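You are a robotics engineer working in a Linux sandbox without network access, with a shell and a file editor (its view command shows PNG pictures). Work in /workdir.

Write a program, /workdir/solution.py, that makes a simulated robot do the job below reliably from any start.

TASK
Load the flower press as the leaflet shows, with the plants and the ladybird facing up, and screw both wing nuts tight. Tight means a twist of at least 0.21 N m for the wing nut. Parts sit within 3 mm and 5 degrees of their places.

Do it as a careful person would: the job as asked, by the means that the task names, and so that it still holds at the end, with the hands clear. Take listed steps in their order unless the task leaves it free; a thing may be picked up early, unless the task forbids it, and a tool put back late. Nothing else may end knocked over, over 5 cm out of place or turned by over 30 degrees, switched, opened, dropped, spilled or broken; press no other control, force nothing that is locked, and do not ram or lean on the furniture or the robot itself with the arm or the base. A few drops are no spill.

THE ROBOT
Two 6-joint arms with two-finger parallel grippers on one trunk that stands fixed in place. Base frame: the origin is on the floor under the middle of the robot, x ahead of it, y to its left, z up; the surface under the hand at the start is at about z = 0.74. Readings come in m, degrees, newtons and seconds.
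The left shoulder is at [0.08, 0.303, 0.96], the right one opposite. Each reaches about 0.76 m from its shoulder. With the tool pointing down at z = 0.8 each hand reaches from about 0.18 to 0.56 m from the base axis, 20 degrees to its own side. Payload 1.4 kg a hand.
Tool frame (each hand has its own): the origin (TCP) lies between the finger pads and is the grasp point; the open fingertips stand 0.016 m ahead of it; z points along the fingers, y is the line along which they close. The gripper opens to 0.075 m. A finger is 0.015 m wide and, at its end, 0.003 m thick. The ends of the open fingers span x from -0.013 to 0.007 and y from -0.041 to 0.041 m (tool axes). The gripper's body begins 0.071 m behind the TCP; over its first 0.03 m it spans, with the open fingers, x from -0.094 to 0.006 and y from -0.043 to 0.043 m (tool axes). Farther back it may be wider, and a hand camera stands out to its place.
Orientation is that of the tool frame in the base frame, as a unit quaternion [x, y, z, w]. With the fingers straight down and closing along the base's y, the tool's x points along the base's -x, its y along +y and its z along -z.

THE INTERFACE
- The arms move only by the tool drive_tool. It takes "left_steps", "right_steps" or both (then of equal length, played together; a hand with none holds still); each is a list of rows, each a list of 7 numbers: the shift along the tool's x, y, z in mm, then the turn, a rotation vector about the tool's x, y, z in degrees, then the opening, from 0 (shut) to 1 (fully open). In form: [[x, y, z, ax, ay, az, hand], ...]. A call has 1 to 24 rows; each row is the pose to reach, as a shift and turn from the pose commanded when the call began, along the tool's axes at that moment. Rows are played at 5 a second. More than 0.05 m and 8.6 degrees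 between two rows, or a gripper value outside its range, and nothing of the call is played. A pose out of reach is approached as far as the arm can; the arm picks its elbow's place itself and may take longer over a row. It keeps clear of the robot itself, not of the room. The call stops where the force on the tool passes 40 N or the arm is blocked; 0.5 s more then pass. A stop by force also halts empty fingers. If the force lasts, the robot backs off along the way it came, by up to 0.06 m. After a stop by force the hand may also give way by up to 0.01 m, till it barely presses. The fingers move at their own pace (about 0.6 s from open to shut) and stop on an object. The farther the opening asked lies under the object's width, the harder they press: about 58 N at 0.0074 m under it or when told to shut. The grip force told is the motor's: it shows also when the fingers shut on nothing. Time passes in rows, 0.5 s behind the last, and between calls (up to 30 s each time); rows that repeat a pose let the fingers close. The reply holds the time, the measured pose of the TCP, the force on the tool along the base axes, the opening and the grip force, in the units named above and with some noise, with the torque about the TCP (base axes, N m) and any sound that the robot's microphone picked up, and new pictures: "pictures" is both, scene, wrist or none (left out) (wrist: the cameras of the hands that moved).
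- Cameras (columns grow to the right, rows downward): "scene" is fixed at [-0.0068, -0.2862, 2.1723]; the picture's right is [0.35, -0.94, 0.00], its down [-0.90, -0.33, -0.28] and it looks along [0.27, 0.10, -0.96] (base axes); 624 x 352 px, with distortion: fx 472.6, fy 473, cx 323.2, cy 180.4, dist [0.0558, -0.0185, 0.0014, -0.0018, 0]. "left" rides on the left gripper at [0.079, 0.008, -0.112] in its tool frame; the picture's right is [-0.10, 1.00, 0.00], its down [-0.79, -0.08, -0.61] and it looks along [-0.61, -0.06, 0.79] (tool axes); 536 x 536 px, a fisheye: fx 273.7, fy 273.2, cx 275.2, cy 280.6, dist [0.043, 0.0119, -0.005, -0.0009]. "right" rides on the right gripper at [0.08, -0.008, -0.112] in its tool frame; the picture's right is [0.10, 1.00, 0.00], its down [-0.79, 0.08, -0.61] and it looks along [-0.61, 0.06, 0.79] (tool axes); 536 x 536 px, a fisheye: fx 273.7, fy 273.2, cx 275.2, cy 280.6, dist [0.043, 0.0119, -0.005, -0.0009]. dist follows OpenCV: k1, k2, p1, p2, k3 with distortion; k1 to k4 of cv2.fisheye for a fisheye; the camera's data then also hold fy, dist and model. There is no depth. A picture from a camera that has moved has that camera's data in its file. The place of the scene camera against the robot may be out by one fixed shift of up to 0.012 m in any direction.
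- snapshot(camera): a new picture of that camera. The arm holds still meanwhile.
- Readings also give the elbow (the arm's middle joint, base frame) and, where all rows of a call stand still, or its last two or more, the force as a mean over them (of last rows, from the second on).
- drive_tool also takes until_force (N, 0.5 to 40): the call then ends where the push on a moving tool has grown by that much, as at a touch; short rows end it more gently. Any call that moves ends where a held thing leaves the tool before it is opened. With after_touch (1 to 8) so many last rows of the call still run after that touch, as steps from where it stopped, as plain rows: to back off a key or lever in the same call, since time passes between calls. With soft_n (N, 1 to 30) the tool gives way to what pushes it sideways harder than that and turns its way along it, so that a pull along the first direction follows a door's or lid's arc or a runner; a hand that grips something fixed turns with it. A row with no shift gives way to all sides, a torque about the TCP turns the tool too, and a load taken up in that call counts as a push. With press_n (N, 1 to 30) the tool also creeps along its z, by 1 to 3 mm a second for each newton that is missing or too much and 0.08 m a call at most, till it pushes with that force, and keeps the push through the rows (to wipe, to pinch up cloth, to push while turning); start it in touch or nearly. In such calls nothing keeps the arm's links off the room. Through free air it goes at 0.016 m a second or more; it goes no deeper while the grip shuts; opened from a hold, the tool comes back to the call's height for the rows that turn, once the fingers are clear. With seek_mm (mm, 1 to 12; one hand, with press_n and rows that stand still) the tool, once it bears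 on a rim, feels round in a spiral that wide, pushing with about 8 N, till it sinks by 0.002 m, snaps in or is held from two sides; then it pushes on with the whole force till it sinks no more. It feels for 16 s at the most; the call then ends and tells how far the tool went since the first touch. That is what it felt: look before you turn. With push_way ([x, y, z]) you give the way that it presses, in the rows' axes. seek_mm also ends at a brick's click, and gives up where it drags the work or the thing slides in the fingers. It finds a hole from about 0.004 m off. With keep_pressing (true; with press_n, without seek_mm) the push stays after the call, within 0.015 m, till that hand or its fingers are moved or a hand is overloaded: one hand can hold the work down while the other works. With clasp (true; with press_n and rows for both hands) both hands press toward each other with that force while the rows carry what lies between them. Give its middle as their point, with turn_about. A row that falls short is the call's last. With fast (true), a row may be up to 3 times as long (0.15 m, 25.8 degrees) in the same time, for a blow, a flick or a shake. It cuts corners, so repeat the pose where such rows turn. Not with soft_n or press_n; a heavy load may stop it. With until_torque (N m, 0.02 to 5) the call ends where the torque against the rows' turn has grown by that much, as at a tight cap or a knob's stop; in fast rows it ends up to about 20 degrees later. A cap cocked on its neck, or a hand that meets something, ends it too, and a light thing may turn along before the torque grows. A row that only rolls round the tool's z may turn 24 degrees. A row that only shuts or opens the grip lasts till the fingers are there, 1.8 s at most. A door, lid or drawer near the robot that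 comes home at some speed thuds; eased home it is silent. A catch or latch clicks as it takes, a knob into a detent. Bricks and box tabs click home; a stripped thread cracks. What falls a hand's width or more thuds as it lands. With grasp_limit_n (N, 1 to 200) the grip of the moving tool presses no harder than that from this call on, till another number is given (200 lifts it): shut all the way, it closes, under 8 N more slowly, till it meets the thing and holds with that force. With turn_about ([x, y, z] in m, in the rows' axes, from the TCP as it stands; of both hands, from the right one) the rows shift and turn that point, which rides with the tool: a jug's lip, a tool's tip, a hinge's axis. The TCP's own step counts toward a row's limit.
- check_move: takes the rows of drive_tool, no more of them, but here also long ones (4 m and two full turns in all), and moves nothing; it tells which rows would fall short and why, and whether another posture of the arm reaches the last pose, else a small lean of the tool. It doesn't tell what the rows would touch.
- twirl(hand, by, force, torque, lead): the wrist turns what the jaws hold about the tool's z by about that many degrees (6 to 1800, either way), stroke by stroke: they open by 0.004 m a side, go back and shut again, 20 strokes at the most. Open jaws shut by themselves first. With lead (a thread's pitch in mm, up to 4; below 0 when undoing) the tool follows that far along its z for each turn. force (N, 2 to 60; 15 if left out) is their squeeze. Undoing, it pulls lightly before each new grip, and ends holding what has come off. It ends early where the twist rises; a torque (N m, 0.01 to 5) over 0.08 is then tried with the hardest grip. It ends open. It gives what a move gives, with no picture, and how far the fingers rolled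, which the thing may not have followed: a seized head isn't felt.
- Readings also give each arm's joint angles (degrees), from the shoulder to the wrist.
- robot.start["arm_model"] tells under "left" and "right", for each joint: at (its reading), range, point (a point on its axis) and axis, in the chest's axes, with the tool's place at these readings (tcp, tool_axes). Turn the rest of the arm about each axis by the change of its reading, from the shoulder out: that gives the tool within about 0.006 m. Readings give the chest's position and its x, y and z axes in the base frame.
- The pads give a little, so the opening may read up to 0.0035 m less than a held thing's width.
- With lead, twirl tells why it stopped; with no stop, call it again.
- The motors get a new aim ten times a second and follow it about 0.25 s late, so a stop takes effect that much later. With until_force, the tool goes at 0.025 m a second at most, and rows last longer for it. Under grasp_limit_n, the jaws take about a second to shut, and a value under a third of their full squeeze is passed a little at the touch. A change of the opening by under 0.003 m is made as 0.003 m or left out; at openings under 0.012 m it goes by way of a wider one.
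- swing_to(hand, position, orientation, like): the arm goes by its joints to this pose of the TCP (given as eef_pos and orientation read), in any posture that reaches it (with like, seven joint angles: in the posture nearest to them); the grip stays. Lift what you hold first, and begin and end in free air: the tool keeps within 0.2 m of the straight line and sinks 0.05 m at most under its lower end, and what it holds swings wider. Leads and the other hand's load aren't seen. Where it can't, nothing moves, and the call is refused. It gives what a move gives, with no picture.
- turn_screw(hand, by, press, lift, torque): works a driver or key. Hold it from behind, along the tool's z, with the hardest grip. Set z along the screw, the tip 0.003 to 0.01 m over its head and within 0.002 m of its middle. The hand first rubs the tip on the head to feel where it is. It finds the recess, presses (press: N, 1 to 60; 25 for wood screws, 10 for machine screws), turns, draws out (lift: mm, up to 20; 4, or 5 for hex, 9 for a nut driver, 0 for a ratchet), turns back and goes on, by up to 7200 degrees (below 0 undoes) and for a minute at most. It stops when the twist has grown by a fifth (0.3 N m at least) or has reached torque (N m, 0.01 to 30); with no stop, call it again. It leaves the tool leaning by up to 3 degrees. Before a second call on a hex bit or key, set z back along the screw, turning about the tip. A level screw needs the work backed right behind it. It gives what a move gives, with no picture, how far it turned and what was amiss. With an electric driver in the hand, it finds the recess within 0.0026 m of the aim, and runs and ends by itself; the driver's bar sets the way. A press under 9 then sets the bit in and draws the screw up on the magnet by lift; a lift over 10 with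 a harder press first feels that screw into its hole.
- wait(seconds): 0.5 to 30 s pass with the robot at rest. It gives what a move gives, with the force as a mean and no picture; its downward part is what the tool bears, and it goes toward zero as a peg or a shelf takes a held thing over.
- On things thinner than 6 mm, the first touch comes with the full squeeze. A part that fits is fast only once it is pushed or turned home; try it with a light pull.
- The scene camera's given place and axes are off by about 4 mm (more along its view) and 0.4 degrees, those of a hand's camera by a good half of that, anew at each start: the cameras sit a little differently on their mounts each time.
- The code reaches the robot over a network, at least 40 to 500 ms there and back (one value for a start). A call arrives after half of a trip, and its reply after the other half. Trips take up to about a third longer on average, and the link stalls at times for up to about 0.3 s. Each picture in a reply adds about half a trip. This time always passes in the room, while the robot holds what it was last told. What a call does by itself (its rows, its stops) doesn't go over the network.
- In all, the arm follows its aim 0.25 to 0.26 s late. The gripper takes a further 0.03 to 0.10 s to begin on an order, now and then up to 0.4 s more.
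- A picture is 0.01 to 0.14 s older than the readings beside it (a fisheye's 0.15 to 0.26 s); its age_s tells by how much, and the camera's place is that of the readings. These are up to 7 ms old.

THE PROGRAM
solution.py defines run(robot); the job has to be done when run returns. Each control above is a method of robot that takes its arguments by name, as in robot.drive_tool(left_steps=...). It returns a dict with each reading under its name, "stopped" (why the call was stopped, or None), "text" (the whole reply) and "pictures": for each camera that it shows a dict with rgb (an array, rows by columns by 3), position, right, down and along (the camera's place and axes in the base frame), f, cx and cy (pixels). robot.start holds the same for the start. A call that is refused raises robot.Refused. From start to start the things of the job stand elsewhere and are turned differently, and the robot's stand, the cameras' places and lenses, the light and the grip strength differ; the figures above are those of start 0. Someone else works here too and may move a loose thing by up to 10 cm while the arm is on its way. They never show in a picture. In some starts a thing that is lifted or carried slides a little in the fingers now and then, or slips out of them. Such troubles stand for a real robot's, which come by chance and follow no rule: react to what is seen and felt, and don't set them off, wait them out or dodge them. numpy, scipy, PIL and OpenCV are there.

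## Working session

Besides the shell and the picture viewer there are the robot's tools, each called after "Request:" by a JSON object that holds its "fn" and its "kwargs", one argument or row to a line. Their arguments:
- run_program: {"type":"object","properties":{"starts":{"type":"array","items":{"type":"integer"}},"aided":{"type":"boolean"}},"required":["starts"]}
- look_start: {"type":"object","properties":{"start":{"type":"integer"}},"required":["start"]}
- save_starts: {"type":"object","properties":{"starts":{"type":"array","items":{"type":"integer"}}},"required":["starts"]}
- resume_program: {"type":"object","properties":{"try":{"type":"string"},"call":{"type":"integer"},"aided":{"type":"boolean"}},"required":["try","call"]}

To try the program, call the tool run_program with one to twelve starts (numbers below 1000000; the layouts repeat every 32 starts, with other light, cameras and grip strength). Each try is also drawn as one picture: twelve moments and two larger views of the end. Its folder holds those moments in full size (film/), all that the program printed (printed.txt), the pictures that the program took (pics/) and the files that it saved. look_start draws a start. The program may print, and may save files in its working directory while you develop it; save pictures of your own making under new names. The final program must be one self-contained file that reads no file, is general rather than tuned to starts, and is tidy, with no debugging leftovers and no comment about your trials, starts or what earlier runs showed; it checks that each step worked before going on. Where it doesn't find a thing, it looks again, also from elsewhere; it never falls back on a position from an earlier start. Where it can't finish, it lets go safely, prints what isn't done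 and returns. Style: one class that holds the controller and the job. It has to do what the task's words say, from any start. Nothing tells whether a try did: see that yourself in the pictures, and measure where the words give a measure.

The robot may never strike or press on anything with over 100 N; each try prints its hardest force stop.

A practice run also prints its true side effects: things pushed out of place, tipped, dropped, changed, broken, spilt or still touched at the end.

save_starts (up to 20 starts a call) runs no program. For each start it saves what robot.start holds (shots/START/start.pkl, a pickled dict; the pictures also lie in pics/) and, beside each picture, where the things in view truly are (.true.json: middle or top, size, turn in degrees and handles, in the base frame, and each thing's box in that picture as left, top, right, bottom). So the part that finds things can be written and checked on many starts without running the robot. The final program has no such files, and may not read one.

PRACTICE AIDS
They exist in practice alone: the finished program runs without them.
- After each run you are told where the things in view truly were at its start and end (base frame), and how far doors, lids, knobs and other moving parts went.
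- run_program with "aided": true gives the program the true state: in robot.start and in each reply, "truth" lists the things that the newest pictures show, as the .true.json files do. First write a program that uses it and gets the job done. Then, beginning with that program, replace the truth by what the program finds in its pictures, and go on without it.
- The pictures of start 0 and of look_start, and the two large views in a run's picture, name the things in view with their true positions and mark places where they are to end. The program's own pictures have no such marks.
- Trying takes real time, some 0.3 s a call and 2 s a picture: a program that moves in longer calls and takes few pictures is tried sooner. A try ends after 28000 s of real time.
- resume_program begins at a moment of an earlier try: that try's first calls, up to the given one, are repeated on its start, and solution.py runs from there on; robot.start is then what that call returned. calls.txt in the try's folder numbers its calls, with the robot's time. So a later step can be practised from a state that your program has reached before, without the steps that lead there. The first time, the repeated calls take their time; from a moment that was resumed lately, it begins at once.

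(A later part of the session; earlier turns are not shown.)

Request:
{"fn": "run_program", "kwargs": {
  "starts": [183,188,191,163,164,165,166,168,170,171,172,178],
  "aided": true
}}

```text
start 183: the program ran to its end; ended at 1134 s after 481 calls; force stops 0; side effects: none; picture: runs/043_start183/film.png
truly, at the start (base frame, m): flower press base middle [0.493, -0.26, 0.762], turned 150.0 degrees; daisy blotter middle [0.487, -0.026, 0.753], turned -105.0 degrees; corrugated card middle [0.454, -0.445, 0.754], turned -94.0 degrees; fern blotter middle [0.543, -0.451, 0.753], turned -94.0 degrees; corrugated card middle [0.401, -0.002, 0.754], turned -105.0 degrees; ladybird board middle [0.574, -0.05, 0.756], turned -105.0 degrees; wing nut middle [0.354, -0.439, 0.747], turned -70.0 degrees; wing nut middle [0.338, -0.521, 0.747], turned 19.0 degrees; stubby screwdriver middle [0.283, 0.271, 0.792], turned 86.0 degrees; cross screw middle [0.283, 0.33, 0.752], turned 110.0 degrees; cross screw middle [0.283, 0.37, 0.752], turned 90.0 degrees; fittings stand middle [0.283, 0.379, 0.758], turned -90.0 degrees; name plate middle [0.283, 0.475, 0.762], turned -90.0 degrees; dinosaur stand middle [0.414, 0.42, 0.748], turned -90.0 degrees; orange rib middle [0.428, 0.185, 0.793], turned 0.0 degrees; tail spike piece middle [0.382, 0.185, 0.768], turned 0.0 degrees
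truly, at the end (base frame, m): flower press base middle [0.493, -0.256, 0.762], turned 159.0 degrees; daisy blotter middle [0.493, -0.256, 0.755], turned 159.0 degrees; corrugated card middle [0.493, -0.256, 0.759], turned -21.0 degrees; fern blotter middle [0.492, -0.256, 0.762], turned 159.0 degrees; corrugated card middle [0.492, -0.257, 0.766], turned 159.0 degrees; ladybird board middle [0.492, -0.257, 0.772], turned 159.0 degrees; wing nut middle [0.43, -0.232, 0.786], turned -172.0 degrees; wing nut middle [0.557, -0.281, 0.786], turned -13.0 degrees; stubby screwdriver middle [0.283, 0.271, 0.792], turned 86.0 degrees; cross screw middle [0.283, 0.33, 0.752], turned 110.0 degrees; cross screw middle [0.283, 0.37, 0.752], turned 90.0 degrees; fittings stand middle [0.283, 0.379, 0.758], turned -90.0 degrees; name plate middle [0.283, 0.475, 0.762], turned -90.0 degrees; dinosaur stand middle [0.414, 0.42, 0.748], turned -90.0 degrees; orange rib middle [0.428, 0.185, 0.793], turned 0.0 degrees; tail spike piece middle [0.382, 0.185, 0.768], turned 0.0 degrees
The press is loaded; its wing nuts bore 0.39 and 0.39 N m.
5 481 83 2673 s

start 188: the program ran to its end; ended at 1042 s after 439 calls; force stops 0; side effects: none; picture: runs/043_start188/film.png
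truly, at the start (base frame, m): flower press base middle [0.425, -0.262, 0.762], turned -134.0 degrees; daisy blotter middle [0.443, -0.061, 0.753], turned -99.0 degrees; corrugated card middle [0.396, -0.476, 0.754], turned -89.0 degrees; fern blotter middle [0.486, -0.474, 0.753], turned -89.0 degrees; corrugated card middle [0.354, -0.047, 0.754], turned -99.0 degrees; ladybird board middle [0.531, -0.075, 0.756], turned -99.0 degrees; wing nut middle [0.327, -0.392, 0.747], turned 71.0 degrees; wing nut middle [0.387, -0.601, 0.747], turned -152.0 degrees; stubby screwdriver middle [0.283, 0.271, 0.792], turned 86.0 degrees; cross screw middle [0.283, 0.33, 0.752], turned 110.0 degrees; cross screw middle [0.283, 0.37, 0.752], turned 90.0 degrees; fittings stand middle [0.283, 0.379, 0.758], turned -90.0 degrees; name plate middle [0.283, 0.475, 0.762], turned -90.0 degrees; dinosaur stand middle [0.414, 0.42, 0.748], turned -90.0 degrees; orange rib middle [0.428, 0.185, 0.793], turned 0.0 degrees; tail spike piece middle [0.382, 0.185, 0.768], turned 0.0 degrees
truly, at the end (base frame, m): flower press base middle [0.411, -0.265, 0.762], turned -135.0 degrees; daisy blotter middle [0.41, -0.264, 0.755], turned -135.0 degrees; corrugated card middle [0.41, -0.264, 0.759], turned 45.0 degrees; fern blotter middle [0.411, -0.265, 0.762], turned -135.0 degrees; corrugated card middle [0.41, -0.264, 0.766], turned -135.0 degrees; ladybird board middle [0.41, -0.264, 0.772], turned -135.0 degrees; wing nut middle [0.459, -0.217, 0.786], turned 170.0 degrees; wing nut middle [0.363, -0.312, 0.786], turned 153.0 degrees; stubby screwdriver middle [0.283, 0.271, 0.792], turned 86.0 degrees; cross screw middle [0.283, 0.33, 0.752], turned 110.0 degrees; cross screw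 middle [0.283, 0.37, 0.752], turned 90.0 degrees; fittings stand middle [0.283, 0.379, 0.758], turned -90.0 degrees; name plate middle [0.283, 0.475, 0.762], turned -90.0 degrees; dinosaur stand middle [0.414, 0.42, 0.748], turned -90.0 degrees; orange rib middle [0.428, 0.185, 0.793], turned 0.0 degrees; tail spike piece middle [0.382, 0.185, 0.768], turned 0.0 degrees
The press is loaded; its wing nuts bore 0.39 and 0.38 N m.
5 439 79 2578 s

start 191: the program ran to its end; ended at 344 s after 143 calls; force stops 0; side effects: none; picture: runs/043_start191/film.png
truly, at the start (base frame, m): flower press base middle [0.574, -0.288, 0.762], turned -178.0 degrees; daisy blotter middle [0.599, -0.022, 0.753], turned -65.0 degrees; corrugated card middle [0.542, -0.523, 0.754], turned -85.0 degrees; fern blotter middle [0.632, -0.515, 0.753], turned -85.0 degrees; corrugated card middle [0.517, -0.06, 0.754], turned -65.0 degrees; ladybird board middle [0.68, 0.017, 0.756], turned -65.0 degrees; wing nut middle [0.42, -0.139, 0.747], turned 179.0 degrees; wing nut middle [0.566, -0.379, 0.747], turned -77.0 degrees; stubby screwdriver middle [0.383, 0.271, 0.792], turned 86.0 degrees; cross screw middle [0.383, 0.37, 0.752], turned 90.0 degrees; cross screw middle [0.383, 0.33, 0.752], turned 110.0 degrees; fittings stand middle [0.383, 0.379, 0.758], turned -90.0 degrees; name plate middle [0.383, 0.475, 0.762], turned -90.0 degrees; dinosaur stand middle [0.514, 0.42, 0.748], turned -90.0 degrees; tail spike piece middle [0.482, 0.185, 0.768], turned 0.0 degrees; orange rib middle [0.528, 0.185, 0.793], turned 0.0 degrees
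truly, at the end (base frame, m): flower press base middle [0.577, -0.287, 0.762], turned -178.0 degrees; daisy blotter middle [0.577, -0.287, 0.755], turned 3.0 degrees; corrugated card middle [0.527, -0.061, 0.754], turned -66.0 degrees; fern blotter middle [0.632, -0.515, 0.753], turned -85.0 degrees; corrugated card middle [0.434, -0.358, 0.742], turned -89.0 degrees; ladybird board middle [0.68, 0.017, 0.756], turned -65.0 degrees; wing nut middle [0.42, -0.139, 0.747], turned 179.0 degrees; wing nut middle [0.566, -0.379, 0.747], turned -77.0 degrees; stubby screwdriver middle [0.383, 0.271, 0.792], turned 86.0 degrees; cross screw middle [0.383, 0.37, 0.752], turned 90.0 degrees; cross screw middle [0.383, 0.33, 0.752], turned 110.0 degrees; fittings stand middle [0.383, 0.379, 0.758], turned -90.0 degrees; name plate middle [0.383, 0.475, 0.762], turned -90.0 degrees; dinosaur stand middle [0.514, 0.42, 0.748], turned -90.0 degrees; tail spike piece middle [0.482, 0.185, 0.768], turned 0.0 degrees; orange rib middle [0.528, 0.185, 0.793], turned 0.0 degrees
Not done: a place is out of the hand's reach. 1 of 5 sheets are loaded and 0 of 2 wing nuts are tight.
1 143 24 606 s

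start 163: the program ran to its end; ended at 2453 s after 1003 calls; force stops 0; side effects: none; picture: runs/043_start163/film.png
truly, at the start (base frame, m): flower press base middle [0.38, -0.314, 0.762], turned -177.0 degrees; daisy blotter middle [0.394, -0.047, 0.753], turned -102.0 degrees; corrugated card middle [0.422, -0.453, 0.754], turned -108.0 degrees; fern blotter middle [0.508, -0.481, 0.753], turned -108.0 degrees; corrugated card middle [0.306, -0.028, 0.754], turned -102.0 degrees; ladybird board middle [0.481, -0.066, 0.756], turned -102.0 degrees; wing nut middle [0.431, -0.233, 0.747], turned 138.0 degrees; wing nut middle [0.51, -0.228, 0.747], turned 115.0 degrees; drying rest middle [0.394, -0.047, 0.746], turned -102.0 degrees; orange rib middle [0.378, 0.185, 0.793], turned 0.0 degrees; tail spike piece middle [0.332, 0.185, 0.768], turned 0.0 degrees; short leg frame middle [0.424, 0.185, 0.786], turned 0.0 degrees; slotted stand middle [0.378, 0.185, 0.747], turned -90.0 degrees; stubby screwdriver middle [0.233, 0.271, 0.792], turned 86.0 degrees; drying rest middle [0.465, -0.467, 0.746], turned -108.0 degrees; fittings stand middle [0.233, 0.379, 0.758], turned -90.0 degrees
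truly, at the end (base frame, m): flower press base middle [0.381, -0.318, 0.762], turned -179.0 degrees; daisy blotter middle [0.381, -0.319, 0.755], turned -179.0 degrees; corrugated card middle [0.381, -0.319, 0.759], turned 1.0 degrees; fern blotter middle [0.381, -0.319, 0.762], turned -179.0 degrees; corrugated card middle [0.38, -0.317, 0.766], turned -179.0 degrees; ladybird board middle [0.38, -0.319, 0.772], turned -178.0 degrees; wing nut middle [0.404, -0.181, 0.749], turned 22.0 degrees; wing nut middle [0.449, -0.317, 0.786], turned 170.0 degrees; stubby screwdriver middle [0.233, 0.271, 0.792], turned 86.0 degrees; fittings stand middle [0.233, 0.379, 0.758], turned -90.0 degrees; dinosaur stand middle [0.364, 0.42, 0.748], turned -90.0 degrees; name plate middle [0.233, 0.475, 0.762], turned -90.0 degrees; orange rib middle [0.378, 0.185, 0.793], turned 0.0 degrees; dinosaur backbone middle [0.493, 0.406, 0.792], turned -90.0 degrees; drying rest middle [0.465, -0.467, 0.746], turned -108.0 degrees; tail spike piece middle [0.332, 0.185, 0.768], turned 0.0 degrees
Not done: a wing nut couldn't be stood up. 5 of 5 sheets are loaded and 1 of 2 wing nuts are tight.
5 1003 167 3747 s

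start 164: the program ran to its end; ended at 1760 s after 678 calls; force stops 0; side effects: none; picture: runs/043_start164/film.png
truly, at the start (base frame, m): flower press base middle [0.327, -0.314, 0.762], turned 72.0 degrees; daisy blotter middle [0.406, -0.033, 0.753], turned -73.0 degrees; corrugated card middle [0.406, -0.516, 0.754], turned -83.0 degrees; fern blotter middle [0.496, -0.505, 0.753], turned -83.0 degrees; corrugated card middle [0.32, -0.059, 0.754], turned -73.0 degrees; ladybird board middle [0.492, -0.007, 0.756], turned -73.0 degrees; wing nut middle [0.534, -0.22, 0.747], turned 94.0 degrees; wing nut middle [0.507, -0.347, 0.747], turned 172.0 degrees; drying rest middle [0.406, -0.033, 0.746], turned -73.0 degrees; drying rest middle [0.451, -0.51, 0.746], turned -83.0 degrees; orange rib middle [0.378, 0.185, 0.793], turned 0.0 degrees; tail spike piece middle [0.332, 0.185, 0.768], turned 0.0 degrees; short leg frame middle [0.424, 0.185, 0.786], turned 0.0 degrees; slotted stand middle [0.378, 0.185, 0.747], turned -90.0 degrees; stubby screwdriver middle [0.233, 0.271, 0.792], turned 86.0 degrees; flower press leaflet middle [0.713, -0.31, 0.873], turned -96.0 degrees
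truly, at the end (base frame, m): flower press base middle [0.326, -0.32, 0.762], turned 73.0 degrees; daisy blotter middle [0.326, -0.321, 0.755], turned -107.0 degrees; corrugated card middle [0.326, -0.321, 0.759], turned -107.0 degrees; fern blotter middle [0.326, -0.321, 0.762], turned -107.0 degrees; corrugated card middle [0.326, -0.32, 0.766], turned -107.0 degrees; ladybird board middle [0.326, -0.32, 0.772], turned -107.0 degrees; wing nut middle [0.306, -0.385, 0.786], turned 109.0 degrees; wing nut middle [0.346, -0.255, 0.786], turned -6.0 degrees; stubby screwdriver middle [0.233, 0.271, 0.792], turned 86.0 degrees; fittings stand middle [0.233, 0.379, 0.758], turned -90.0 degrees; dinosaur stand middle [0.364, 0.42, 0.748], turned -90.0 degrees; name plate middle [0.233, 0.475, 0.762], turned -90.0 degrees; orange rib middle [0.378, 0.185, 0.793], turned 0.0 degrees; dinosaur backbone middle [0.493, 0.406, 0.792], turned -90.0 degrees; tail spike piece middle [0.332, 0.185, 0.768], turned 0.0 degrees; drying rest middle [0.448, -0.51, 0.746], turned -83.0 degrees
The press is loaded; its wing nuts bore 0.32 and 0.39 N m.
5 678 114 3237 s

start 165: the program ran to its end; ended at 1174 s after 494 calls; force stops 0; side effects: none; picture: runs/043_start165/film.png
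truly, at the start (base frame, m): flower press base middle [0.511, -0.285, 0.762], turned -132.0 degrees; daisy blotter middle [0.497, -0.066, 0.753], turned -79.0 degrees; corrugated card middle [0.52, -0.529, 0.754], turned -60.0 degrees; fern blotter middle [0.597, -0.484, 0.753], turned -60.0 degrees; corrugated card middle [0.409, -0.084, 0.754], turned -79.0 degrees; ladybird board middle [0.585, -0.049, 0.756], turned -79.0 degrees; wing nut middle [0.373, -0.35, 0.747], turned -8.0 degrees; wing nut middle [0.413, -0.529, 0.747], turned 87.0 degrees; stubby screwdriver middle [0.333, 0.271, 0.792], turned 86.0 degrees; cross screw middle [0.333, 0.33, 0.752], turned 110.0 degrees; cross screw middle [0.333, 0.37, 0.752], turned 90.0 degrees; fittings stand middle [0.333, 0.379, 0.758], turned -90.0 degrees; name plate middle [0.333, 0.475, 0.762], turned -90.0 degrees; dinosaur stand middle [0.464, 0.42, 0.748], turned -90.0 degrees; tail spike piece middle [0.432, 0.185, 0.768], turned 0.0 degrees; orange rib middle [0.478, 0.185, 0.793], turned 0.0 degrees
truly, at the end (base frame, m): flower press base middle [0.498, -0.282, 0.762], turned -135.0 degrees; daisy blotter middle [0.498, -0.282, 0.755], turned -134.0 degrees; corrugated card middle [0.498, -0.282, 0.759], turned 46.0 degrees; fern blotter middle [0.498, -0.282, 0.762], turned 45.0 degrees; corrugated card middle [0.498, -0.282, 0.766], turned 45.0 degrees; ladybird board middle [0.498, -0.282, 0.772], turned -135.0 degrees; wing nut middle [0.45, -0.33, 0.786], turned 133.0 degrees; stubby screwdriver middle [0.333, 0.271, 0.792], turned 86.0 degrees; cross screw middle [0.333, 0.33, 0.752], turned 110.0 degrees; cross screw middle [0.333, 0.37, 0.752], turned 90.0 degrees; fittings stand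 middle [0.333, 0.379, 0.758], turned -90.0 degrees; name plate middle [0.333, 0.475, 0.762], turned -90.0 degrees; dinosaur stand middle [0.464, 0.42, 0.748], turned -90.0 degrees; tail spike piece middle [0.432, 0.185, 0.768], turned 0.0 degrees; orange rib middle [0.478, 0.185, 0.793], turned 0.0 degrees; slotted stand middle [0.478, 0.185, 0.747], turned -90.0 degrees
The press is loaded; its wing nuts bore 0.36 and 0.31 N m.
5 494 85 2647 s

start 166: the program ran to its end; ended at 1264 s after 568 calls; force stops 0; side effects: none; picture: runs/043_start166/film.png
truly, at the start (base frame, m): flower press base middle [0.463, -0.321, 0.762], turned 12.0 degrees; daisy blotter middle [0.491, -0.039, 0.753], turned -100.0 degrees; corrugated card middle [0.529, -0.522, 0.754], turned -52.0 degrees; fern blotter middle [0.601, -0.467, 0.753], turned -52.0 degrees; corrugated card middle [0.402, -0.023, 0.754], turned -100.0 degrees; ladybird board middle [0.58, -0.055, 0.756], turned -100.0 degrees; wing nut middle [0.511, -0.195, 0.747], turned -81.0 degrees; wing nut middle [0.565, -0.231, 0.747], turned -41.0 degrees; stubby screwdriver middle [0.333, 0.271, 0.792], turned 86.0 degrees; cross screw middle [0.333, 0.33, 0.752], turned 110.0 degrees; cross screw middle [0.333, 0.37, 0.752], turned 90.0 degrees; fittings stand middle [0.333, 0.379, 0.758], turned -90.0 degrees; name plate middle [0.333, 0.475, 0.762], turned -90.0 degrees; dinosaur stand middle [0.464, 0.42, 0.748], turned -90.0 degrees; tail spike piece middle [0.432, 0.185, 0.768], turned 0.0 degrees; orange rib middle [0.478, 0.185, 0.793], turned 0.0 degrees
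truly, at the end (base frame, m): flower press base middle [0.45, -0.331, 0.762], turned 5.0 degrees; daisy blotter middle [0.45, -0.331, 0.755], turned -175.0 degrees; corrugated card middle [0.449, -0.331, 0.759], turned 5.0 degrees; fern blotter middle [0.45, -0.331, 0.762], turned 5.0 degrees; corrugated card middle [0.45, -0.33, 0.766], turned -175.0 degrees; ladybird board middle [0.45, -0.33, 0.772], turned -175.0 degrees; wing nut middle [0.382, -0.336, 0.786], turned 143.0 degrees; wing nut middle [0.518, -0.325, 0.786], turned 103.0 degrees; stubby screwdriver middle [0.333, 0.271, 0.792], turned 86.0 degrees; cross screw middle [0.333, 0.33, 0.752], turned 110.0 degrees; cross screw middle [0.333, 0.37, 0.752], turned 90.0 degrees; fittings stand middle [0.333, 0.379, 0.758], turned -90.0 degrees; name plate middle [0.333, 0.475, 0.762], turned -90.0 degrees; dinosaur stand middle [0.464, 0.42, 0.748], turned -90.0 degrees; tail spike piece middle [0.432, 0.185, 0.768], turned 0.0 degrees; orange rib middle [0.478, 0.185, 0.793], turned 0.0 degrees
The press is loaded; its wing nuts bore 0.28 and 0.28 N m.
5 568 103 2886 s

start 168: the program ran to its end; ended at 1048 s after 438 calls; force stops 0; side effects: none; picture: runs/043_start168/film.png
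truly, at the start (base frame, m): flower press base middle [0.473, -0.172, 0.762], turned -7.0 degrees; daisy blotter middle [0.52, -0.035, 0.753], turned -96.0 degrees; corrugated card middle [0.533, -0.509, 0.754], turned -101.0 degrees; fern blotter middle [0.621, -0.526, 0.753], turned -101.0 degrees; corrugated card middle [0.43, -0.025, 0.754], turned -96.0 degrees; ladybird board middle [0.609, -0.045, 0.756], turned -96.0 degrees; wing nut middle [0.498, -0.37, 0.747], turned 27.0 degrees; wing nut middle [0.482, -0.266, 0.747], turned -149.0 degrees; stubby screwdriver middle [0.333, 0.271, 0.792], turned 86.0 degrees; cross screw middle [0.333, 0.37, 0.752], turned 90.0 degrees; cross screw middle [0.333, 0.33, 0.752], turned 110.0 degrees; fittings stand middle [0.333, 0.379, 0.758], turned -90.0 degrees; name plate middle [0.333, 0.475, 0.762], turned -90.0 degrees; dinosaur stand middle [0.464, 0.42, 0.748], turned -90.0 degrees; tail spike piece middle [0.432, 0.185, 0.768], turned 0.0 degrees; orange rib middle [0.478, 0.185, 0.793], turned 0.0 degrees
truly, at the end (base frame, m): flower press base middle [0.459, -0.178, 0.762], turned -15.0 degrees; daisy blotter middle [0.459, -0.178, 0.755], turned 165.0 degrees; corrugated card middle [0.459, -0.179, 0.759], turned 164.0 degrees; fern blotter middle [0.459, -0.179, 0.762], turned -16.0 degrees; corrugated card middle [0.459, -0.179, 0.766], turned 165.0 degrees; ladybird board middle [0.459, -0.179, 0.772], turned 164.0 degrees; wing nut middle [0.524, -0.196, 0.786], turned 161.0 degrees; wing nut middle [0.393, -0.16, 0.786], turned 174.0 degrees; stubby screwdriver middle [0.333, 0.271, 0.792], turned 86.0 degrees; cross screw middle [0.333, 0.37, 0.752], turned 90.0 degrees; cross screw middle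 [0.333, 0.33, 0.752], turned 110.0 degrees; fittings stand middle [0.333, 0.379, 0.758], turned -90.0 degrees; name plate middle [0.333, 0.475, 0.762], turned -90.0 degrees; dinosaur stand middle [0.464, 0.42, 0.748], turned -90.0 degrees; tail spike piece middle [0.432, 0.185, 0.768], turned 0.0 degrees; orange rib middle [0.478, 0.185, 0.793], turned 0.0 degrees
The press is loaded; its wing nuts bore 0.37 and 0.31 N m.
5 438 79 2525 s

start 170: the program ran to its end; ended at 1477 s after 623 calls; force stops 0; side effects: none; picture: runs/043_start170/film.png
truly, at the start (base frame, m): flower press base middle [0.39, -0.373, 0.762], turned 89.0 degrees; daisy blotter middle [0.52, -0.059, 0.753], turned -74.0 degrees; corrugated card middle [0.515, -0.439, 0.754], turned -102.0 degrees; fern blotter middle [0.603, -0.458, 0.753], turned -102.0 degrees; corrugated card middle [0.433, -0.085, 0.754], turned -74.0 degrees; ladybird board middle [0.606, -0.034, 0.756], turned -74.0 degrees; wing nut middle [0.525, -0.23, 0.747], turned 141.0 degrees; wing nut middle [0.579, -0.272, 0.747], turned -179.0 degrees; stubby screwdriver middle [0.333, 0.271, 0.792], turned 86.0 degrees; cross screw middle [0.333, 0.33, 0.752], turned 110.0 degrees; cross screw middle [0.333, 0.37, 0.752], turned 90.0 degrees; fittings stand middle [0.333, 0.379, 0.758], turned -90.0 degrees; name plate middle [0.333, 0.475, 0.762], turned -90.0 degrees; dinosaur stand middle [0.464, 0.42, 0.748], turned -90.0 degrees; tail spike piece middle [0.432, 0.185, 0.768], turned 0.0 degrees; orange rib middle [0.478, 0.185, 0.793], turned 0.0 degrees
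truly, at the end (base frame, m): flower press base middle [0.383, -0.372, 0.762], turned 84.0 degrees; daisy blotter middle [0.383, -0.373, 0.755], turned -96.0 degrees; corrugated card middle [0.383, -0.373, 0.759], turned -96.0 degrees; fern blotter middle [0.383, -0.373, 0.762], turned -96.0 degrees; corrugated card middle [0.383, -0.372, 0.766], turned -96.0 degrees; ladybird board middle [0.383, -0.372, 0.772], turned -96.0 degrees; wing nut middle [0.376, -0.44, 0.786], turned -44.0 degrees; wing nut middle [0.39, -0.305, 0.786], turned 163.0 degrees; stubby screwdriver middle [0.333, 0.271, 0.792], turned 86.0 degrees; cross screw middle [0.333, 0.33, 0.752], turned 110.0 degrees; cross screw middle [0.333, 0.37, 0.752], turned 90.0 degrees; fittings stand middle [0.333, 0.379, 0.758], turned -90.0 degrees; name plate middle [0.333, 0.475, 0.762], turned -90.0 degrees; dinosaur stand middle [0.464, 0.42, 0.748], turned -90.0 degrees; tail spike piece middle [0.432, 0.185, 0.768], turned 0.0 degrees; orange rib middle [0.478, 0.185, 0.793], turned 0.0 degrees
The press is loaded; its wing nuts bore 0.36 and 0.38 N m.
5 623 109 2982 s

start 171: the program ran to its end; ended at 1024 s after 444 calls; force stops 0; side effects: none; picture: runs/043_start171/film.png
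truly, at the start (base frame, m): flower press base middle [0.526, -0.331, 0.762], turned -88.0 degrees; daisy blotter middle [0.436, -0.11, 0.753], turned -60.0 degrees; corrugated card middle [0.393, -0.552, 0.754], turned -67.0 degrees; fern blotter middle [0.475, -0.516, 0.753], turned -67.0 degrees; corrugated card middle [0.358, -0.155, 0.754], turned -60.0 degrees; ladybird board middle [0.514, -0.065, 0.756], turned -60.0 degrees; wing nut middle [0.335, -0.318, 0.747], turned 147.0 degrees; wing nut middle [0.418, -0.345, 0.747], turned -178.0 degrees; tail spike piece middle [0.382, 0.135, 0.768], turned 0.0 degrees; drying rest middle [0.436, -0.11, 0.746], turned -60.0 degrees; orange rib middle [0.428, 0.135, 0.793], turned 0.0 degrees; stubby screwdriver middle [0.283, 0.221, 0.792], turned 86.0 degrees; slotted stand middle [0.428, 0.135, 0.747], turned -90.0 degrees; short leg frame middle [0.474, 0.135, 0.786], turned 0.0 degrees; drying rest middle [0.434, -0.534, 0.746], turned -67.0 degrees; cross screw middle [0.283, 0.28, 0.752], turned 110.0 degrees
truly, at the end (base frame, m): flower press base middle [0.519, -0.334, 0.762], turned -89.0 degrees; daisy blotter middle [0.519, -0.334, 0.755], turned -89.0 degrees; corrugated card middle [0.519, -0.334, 0.759], turned -89.0 degrees; fern blotter middle [0.519, -0.334, 0.762], turned -89.0 degrees; corrugated card middle [0.519, -0.335, 0.766], turned -89.0 degrees; ladybird board middle [0.518, -0.334, 0.772], turned -89.0 degrees; wing nut middle [0.52, -0.402, 0.786], turned 81.0 degrees; wing nut middle [0.517, -0.266, 0.786], turned 32.0 degrees; name plate middle [0.283, 0.425, 0.762], turned -90.0 degrees; stubby screwdriver middle [0.283, 0.221, 0.792], turned 86.0 degrees; cross screw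 middle [0.283, 0.32, 0.752], turned 90.0 degrees; cross screw middle [0.283, 0.28, 0.752], turned 110.0 degrees; fittings stand middle [0.283, 0.329, 0.758], turned -90.0 degrees; dinosaur stand middle [0.414, 0.37, 0.748], turned -90.0 degrees; drying rest middle [0.436, -0.533, 0.746], turned -67.0 degrees; dinosaur backbone middle [0.543, 0.356, 0.792], turned -90.0 degrees
The press is loaded; its wing nuts bore 0.29 and 0.29 N m.
5 444 80 2498 s

start 172: the program ran to its end; ended at 1317 s after 548 calls; force stops 0; side effects: none; picture: runs/043_start172/film.png
truly, at the start (base frame, m): flower press base middle [0.397, -0.433, 0.762], turned -57.0 degrees; daisy blotter middle [0.528, -0.078, 0.753], turned -98.0 degrees; corrugated card middle [0.52, -0.459, 0.754], turned -85.0 degrees; fern blotter middle [0.609, -0.452, 0.753], turned -85.0 degrees; corrugated card middle [0.439, -0.066, 0.754], turned -98.0 degrees; ladybird board middle [0.617, -0.09, 0.756], turned -98.0 degrees; wing nut middle [0.42, -0.24, 0.747], turned 21.0 degrees; wing nut middle [0.496, -0.313, 0.747], turned 72.0 degrees; stubby screwdriver middle [0.333, 0.271, 0.792], turned 86.0 degrees; cross screw middle [0.333, 0.33, 0.752], turned 110.0 degrees; cross screw middle [0.333, 0.37, 0.752], turned 90.0 degrees; fittings stand middle [0.333, 0.379, 0.758], turned -90.0 degrees; name plate middle [0.333, 0.475, 0.762], turned -90.0 degrees; dinosaur stand middle [0.464, 0.42, 0.748], turned -90.0 degrees; tail spike piece middle [0.432, 0.185, 0.768], turned 0.0 degrees; orange rib middle [0.478, 0.185, 0.793], turned 0.0 degrees
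truly, at the end (base frame, m): flower press base middle [0.41, -0.423, 0.762], turned -75.0 degrees; daisy blotter middle [0.409, -0.424, 0.755], turned 105.0 degrees; corrugated card middle [0.409, -0.424, 0.759], turned -75.0 degrees; fern blotter middle [0.41, -0.423, 0.762], turned 105.0 degrees; corrugated card middle [0.41, -0.424, 0.766], turned 105.0 degrees; ladybird board middle [0.409, -0.424, 0.772], turned 105.0 degrees; wing nut middle [0.427, -0.489, 0.786], turned -53.0 degrees; wing nut middle [0.392, -0.357, 0.786], turned -23.0 degrees; stubby screwdriver middle [0.333, 0.271, 0.792], turned 86.0 degrees; cross screw middle [0.333, 0.33, 0.752], turned 110.0 degrees; cross screw middle [0.333, 0.37, 0.752], turned 90.0 degrees; fittings stand middle [0.333, 0.379, 0.758], turned -90.0 degrees; name plate middle [0.333, 0.475, 0.762], turned -90.0 degrees; dinosaur stand middle [0.464, 0.42, 0.748], turned -90.0 degrees; tail spike piece middle [0.432, 0.185, 0.768], turned 0.0 degrees; orange rib middle [0.478, 0.185, 0.793], turned 0.0 degrees
The press is loaded; its wing nuts bore 0.28 and 0.31 N m.
5 548 101 2905 s

start 178: the program ran to its end; ended at 1222 s after 542 calls; force stops 0; side effects: none; picture: runs/043_start178/film.png
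truly, at the start (base frame, m): flower press base middle [0.57, -0.292, 0.762], turned 178.0 degrees; daisy blotter middle [0.536, -0.127, 0.753], turned -111.0 degrees; corrugated card middle [0.488, -0.553, 0.754], turned -111.0 degrees; fern blotter middle [0.572, -0.585, 0.753], turned -111.0 degrees; corrugated card middle [0.452, -0.095, 0.754], turned -111.0 degrees; ladybird board middle [0.62, -0.159, 0.756], turned -111.0 degrees; wing nut middle [0.371, -0.282, 0.747], turned 10.0 degrees; wing nut middle [0.367, -0.408, 0.747], turned -96.0 degrees; stubby screwdriver middle [0.333, 0.221, 0.792], turned 86.0 degrees; tail spike piece middle [0.432, 0.135, 0.768], turned 0.0 degrees; orange rib middle [0.478, 0.135, 0.793], turned 0.0 degrees; slotted stand middle [0.478, 0.135, 0.747], turned -90.0 degrees; short leg frame middle [0.524, 0.135, 0.786], turned 0.0 degrees; drying rest middle [0.536, -0.127, 0.746], turned -111.0 degrees; cross screw middle [0.333, 0.28, 0.752], turned 110.0 degrees; fittings stand middle [0.333, 0.329, 0.758], turned -90.0 degrees
truly, at the end (base frame, m): flower press base middle [0.551, -0.293, 0.762], turned 178.0 degrees; daisy blotter middle [0.551, -0.293, 0.755], turned 178.0 degrees; corrugated card middle [0.551, -0.293, 0.759], turned 178.0 degrees; fern blotter middle [0.551, -0.293, 0.762], turned 178.0 degrees; corrugated card middle [0.551, -0.294, 0.766], turned 178.0 degrees; ladybird board middle [0.551, -0.293, 0.772], turned 177.0 degrees; wing nut middle [0.483, -0.29, 0.786], turned 168.0 degrees; wing nut middle [0.619, -0.296, 0.786], turned 160.0 degrees; name plate middle [0.333, 0.425, 0.762], turned -90.0 degrees; cross screw middle [0.333, 0.32, 0.752], turned 90.0 degrees; stubby screwdriver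 middle [0.333, 0.221, 0.792], turned 86.0 degrees; cross screw middle [0.333, 0.28, 0.752], turned 110.0 degrees; fittings stand middle [0.333, 0.329, 0.758], turned -90.0 degrees; dinosaur stand middle [0.464, 0.37, 0.748], turned -90.0 degrees; dinosaur head middle [0.331, 0.571, 0.751], turned -78.0 degrees; blue rib middle [0.409, 0.605, 0.776], turned 0.0 degrees
The press is loaded; its wing nuts bore 0.34 and 0.28 N m.
5 542 89 2973 s
```

```bash
cd /workdir && ls && wc -l src/* && cat dev/lg.sh && W=220 dev/lg.sh runs/043_start191 | tail -80
```

```text
dev
pics
runs
shots
solution.py
src
start0
view
   232 src/a_geometry.py
   445 src/b_vision.py
   486 src/c_control.py
    81 src/d_survey.py
   456 src/e_sheets.py
   263 src/f_nuts.py
   377 src/g_screw.py
  2340 total
#!/bin/bash
# lg.sh RUN [from] [to]: condensed log
grep -v "^< turn_nut.*True\|resume_command\|^   twist\|^< fasten\|^< load_sheet\|^< height_over" /workdir/runs/$1/log.txt | awk '/^> run_down/{r=1} /^< run_down/{r=0} !(r&&/^PIC/&&!/:F/)' | sed 's/^PIC //' | cut -c1-${W:-150} | sed -n "${2:-1},${3:-400}p"grep: /workdir/runs/runs/043_start191/log.txt: No such file or directory
```

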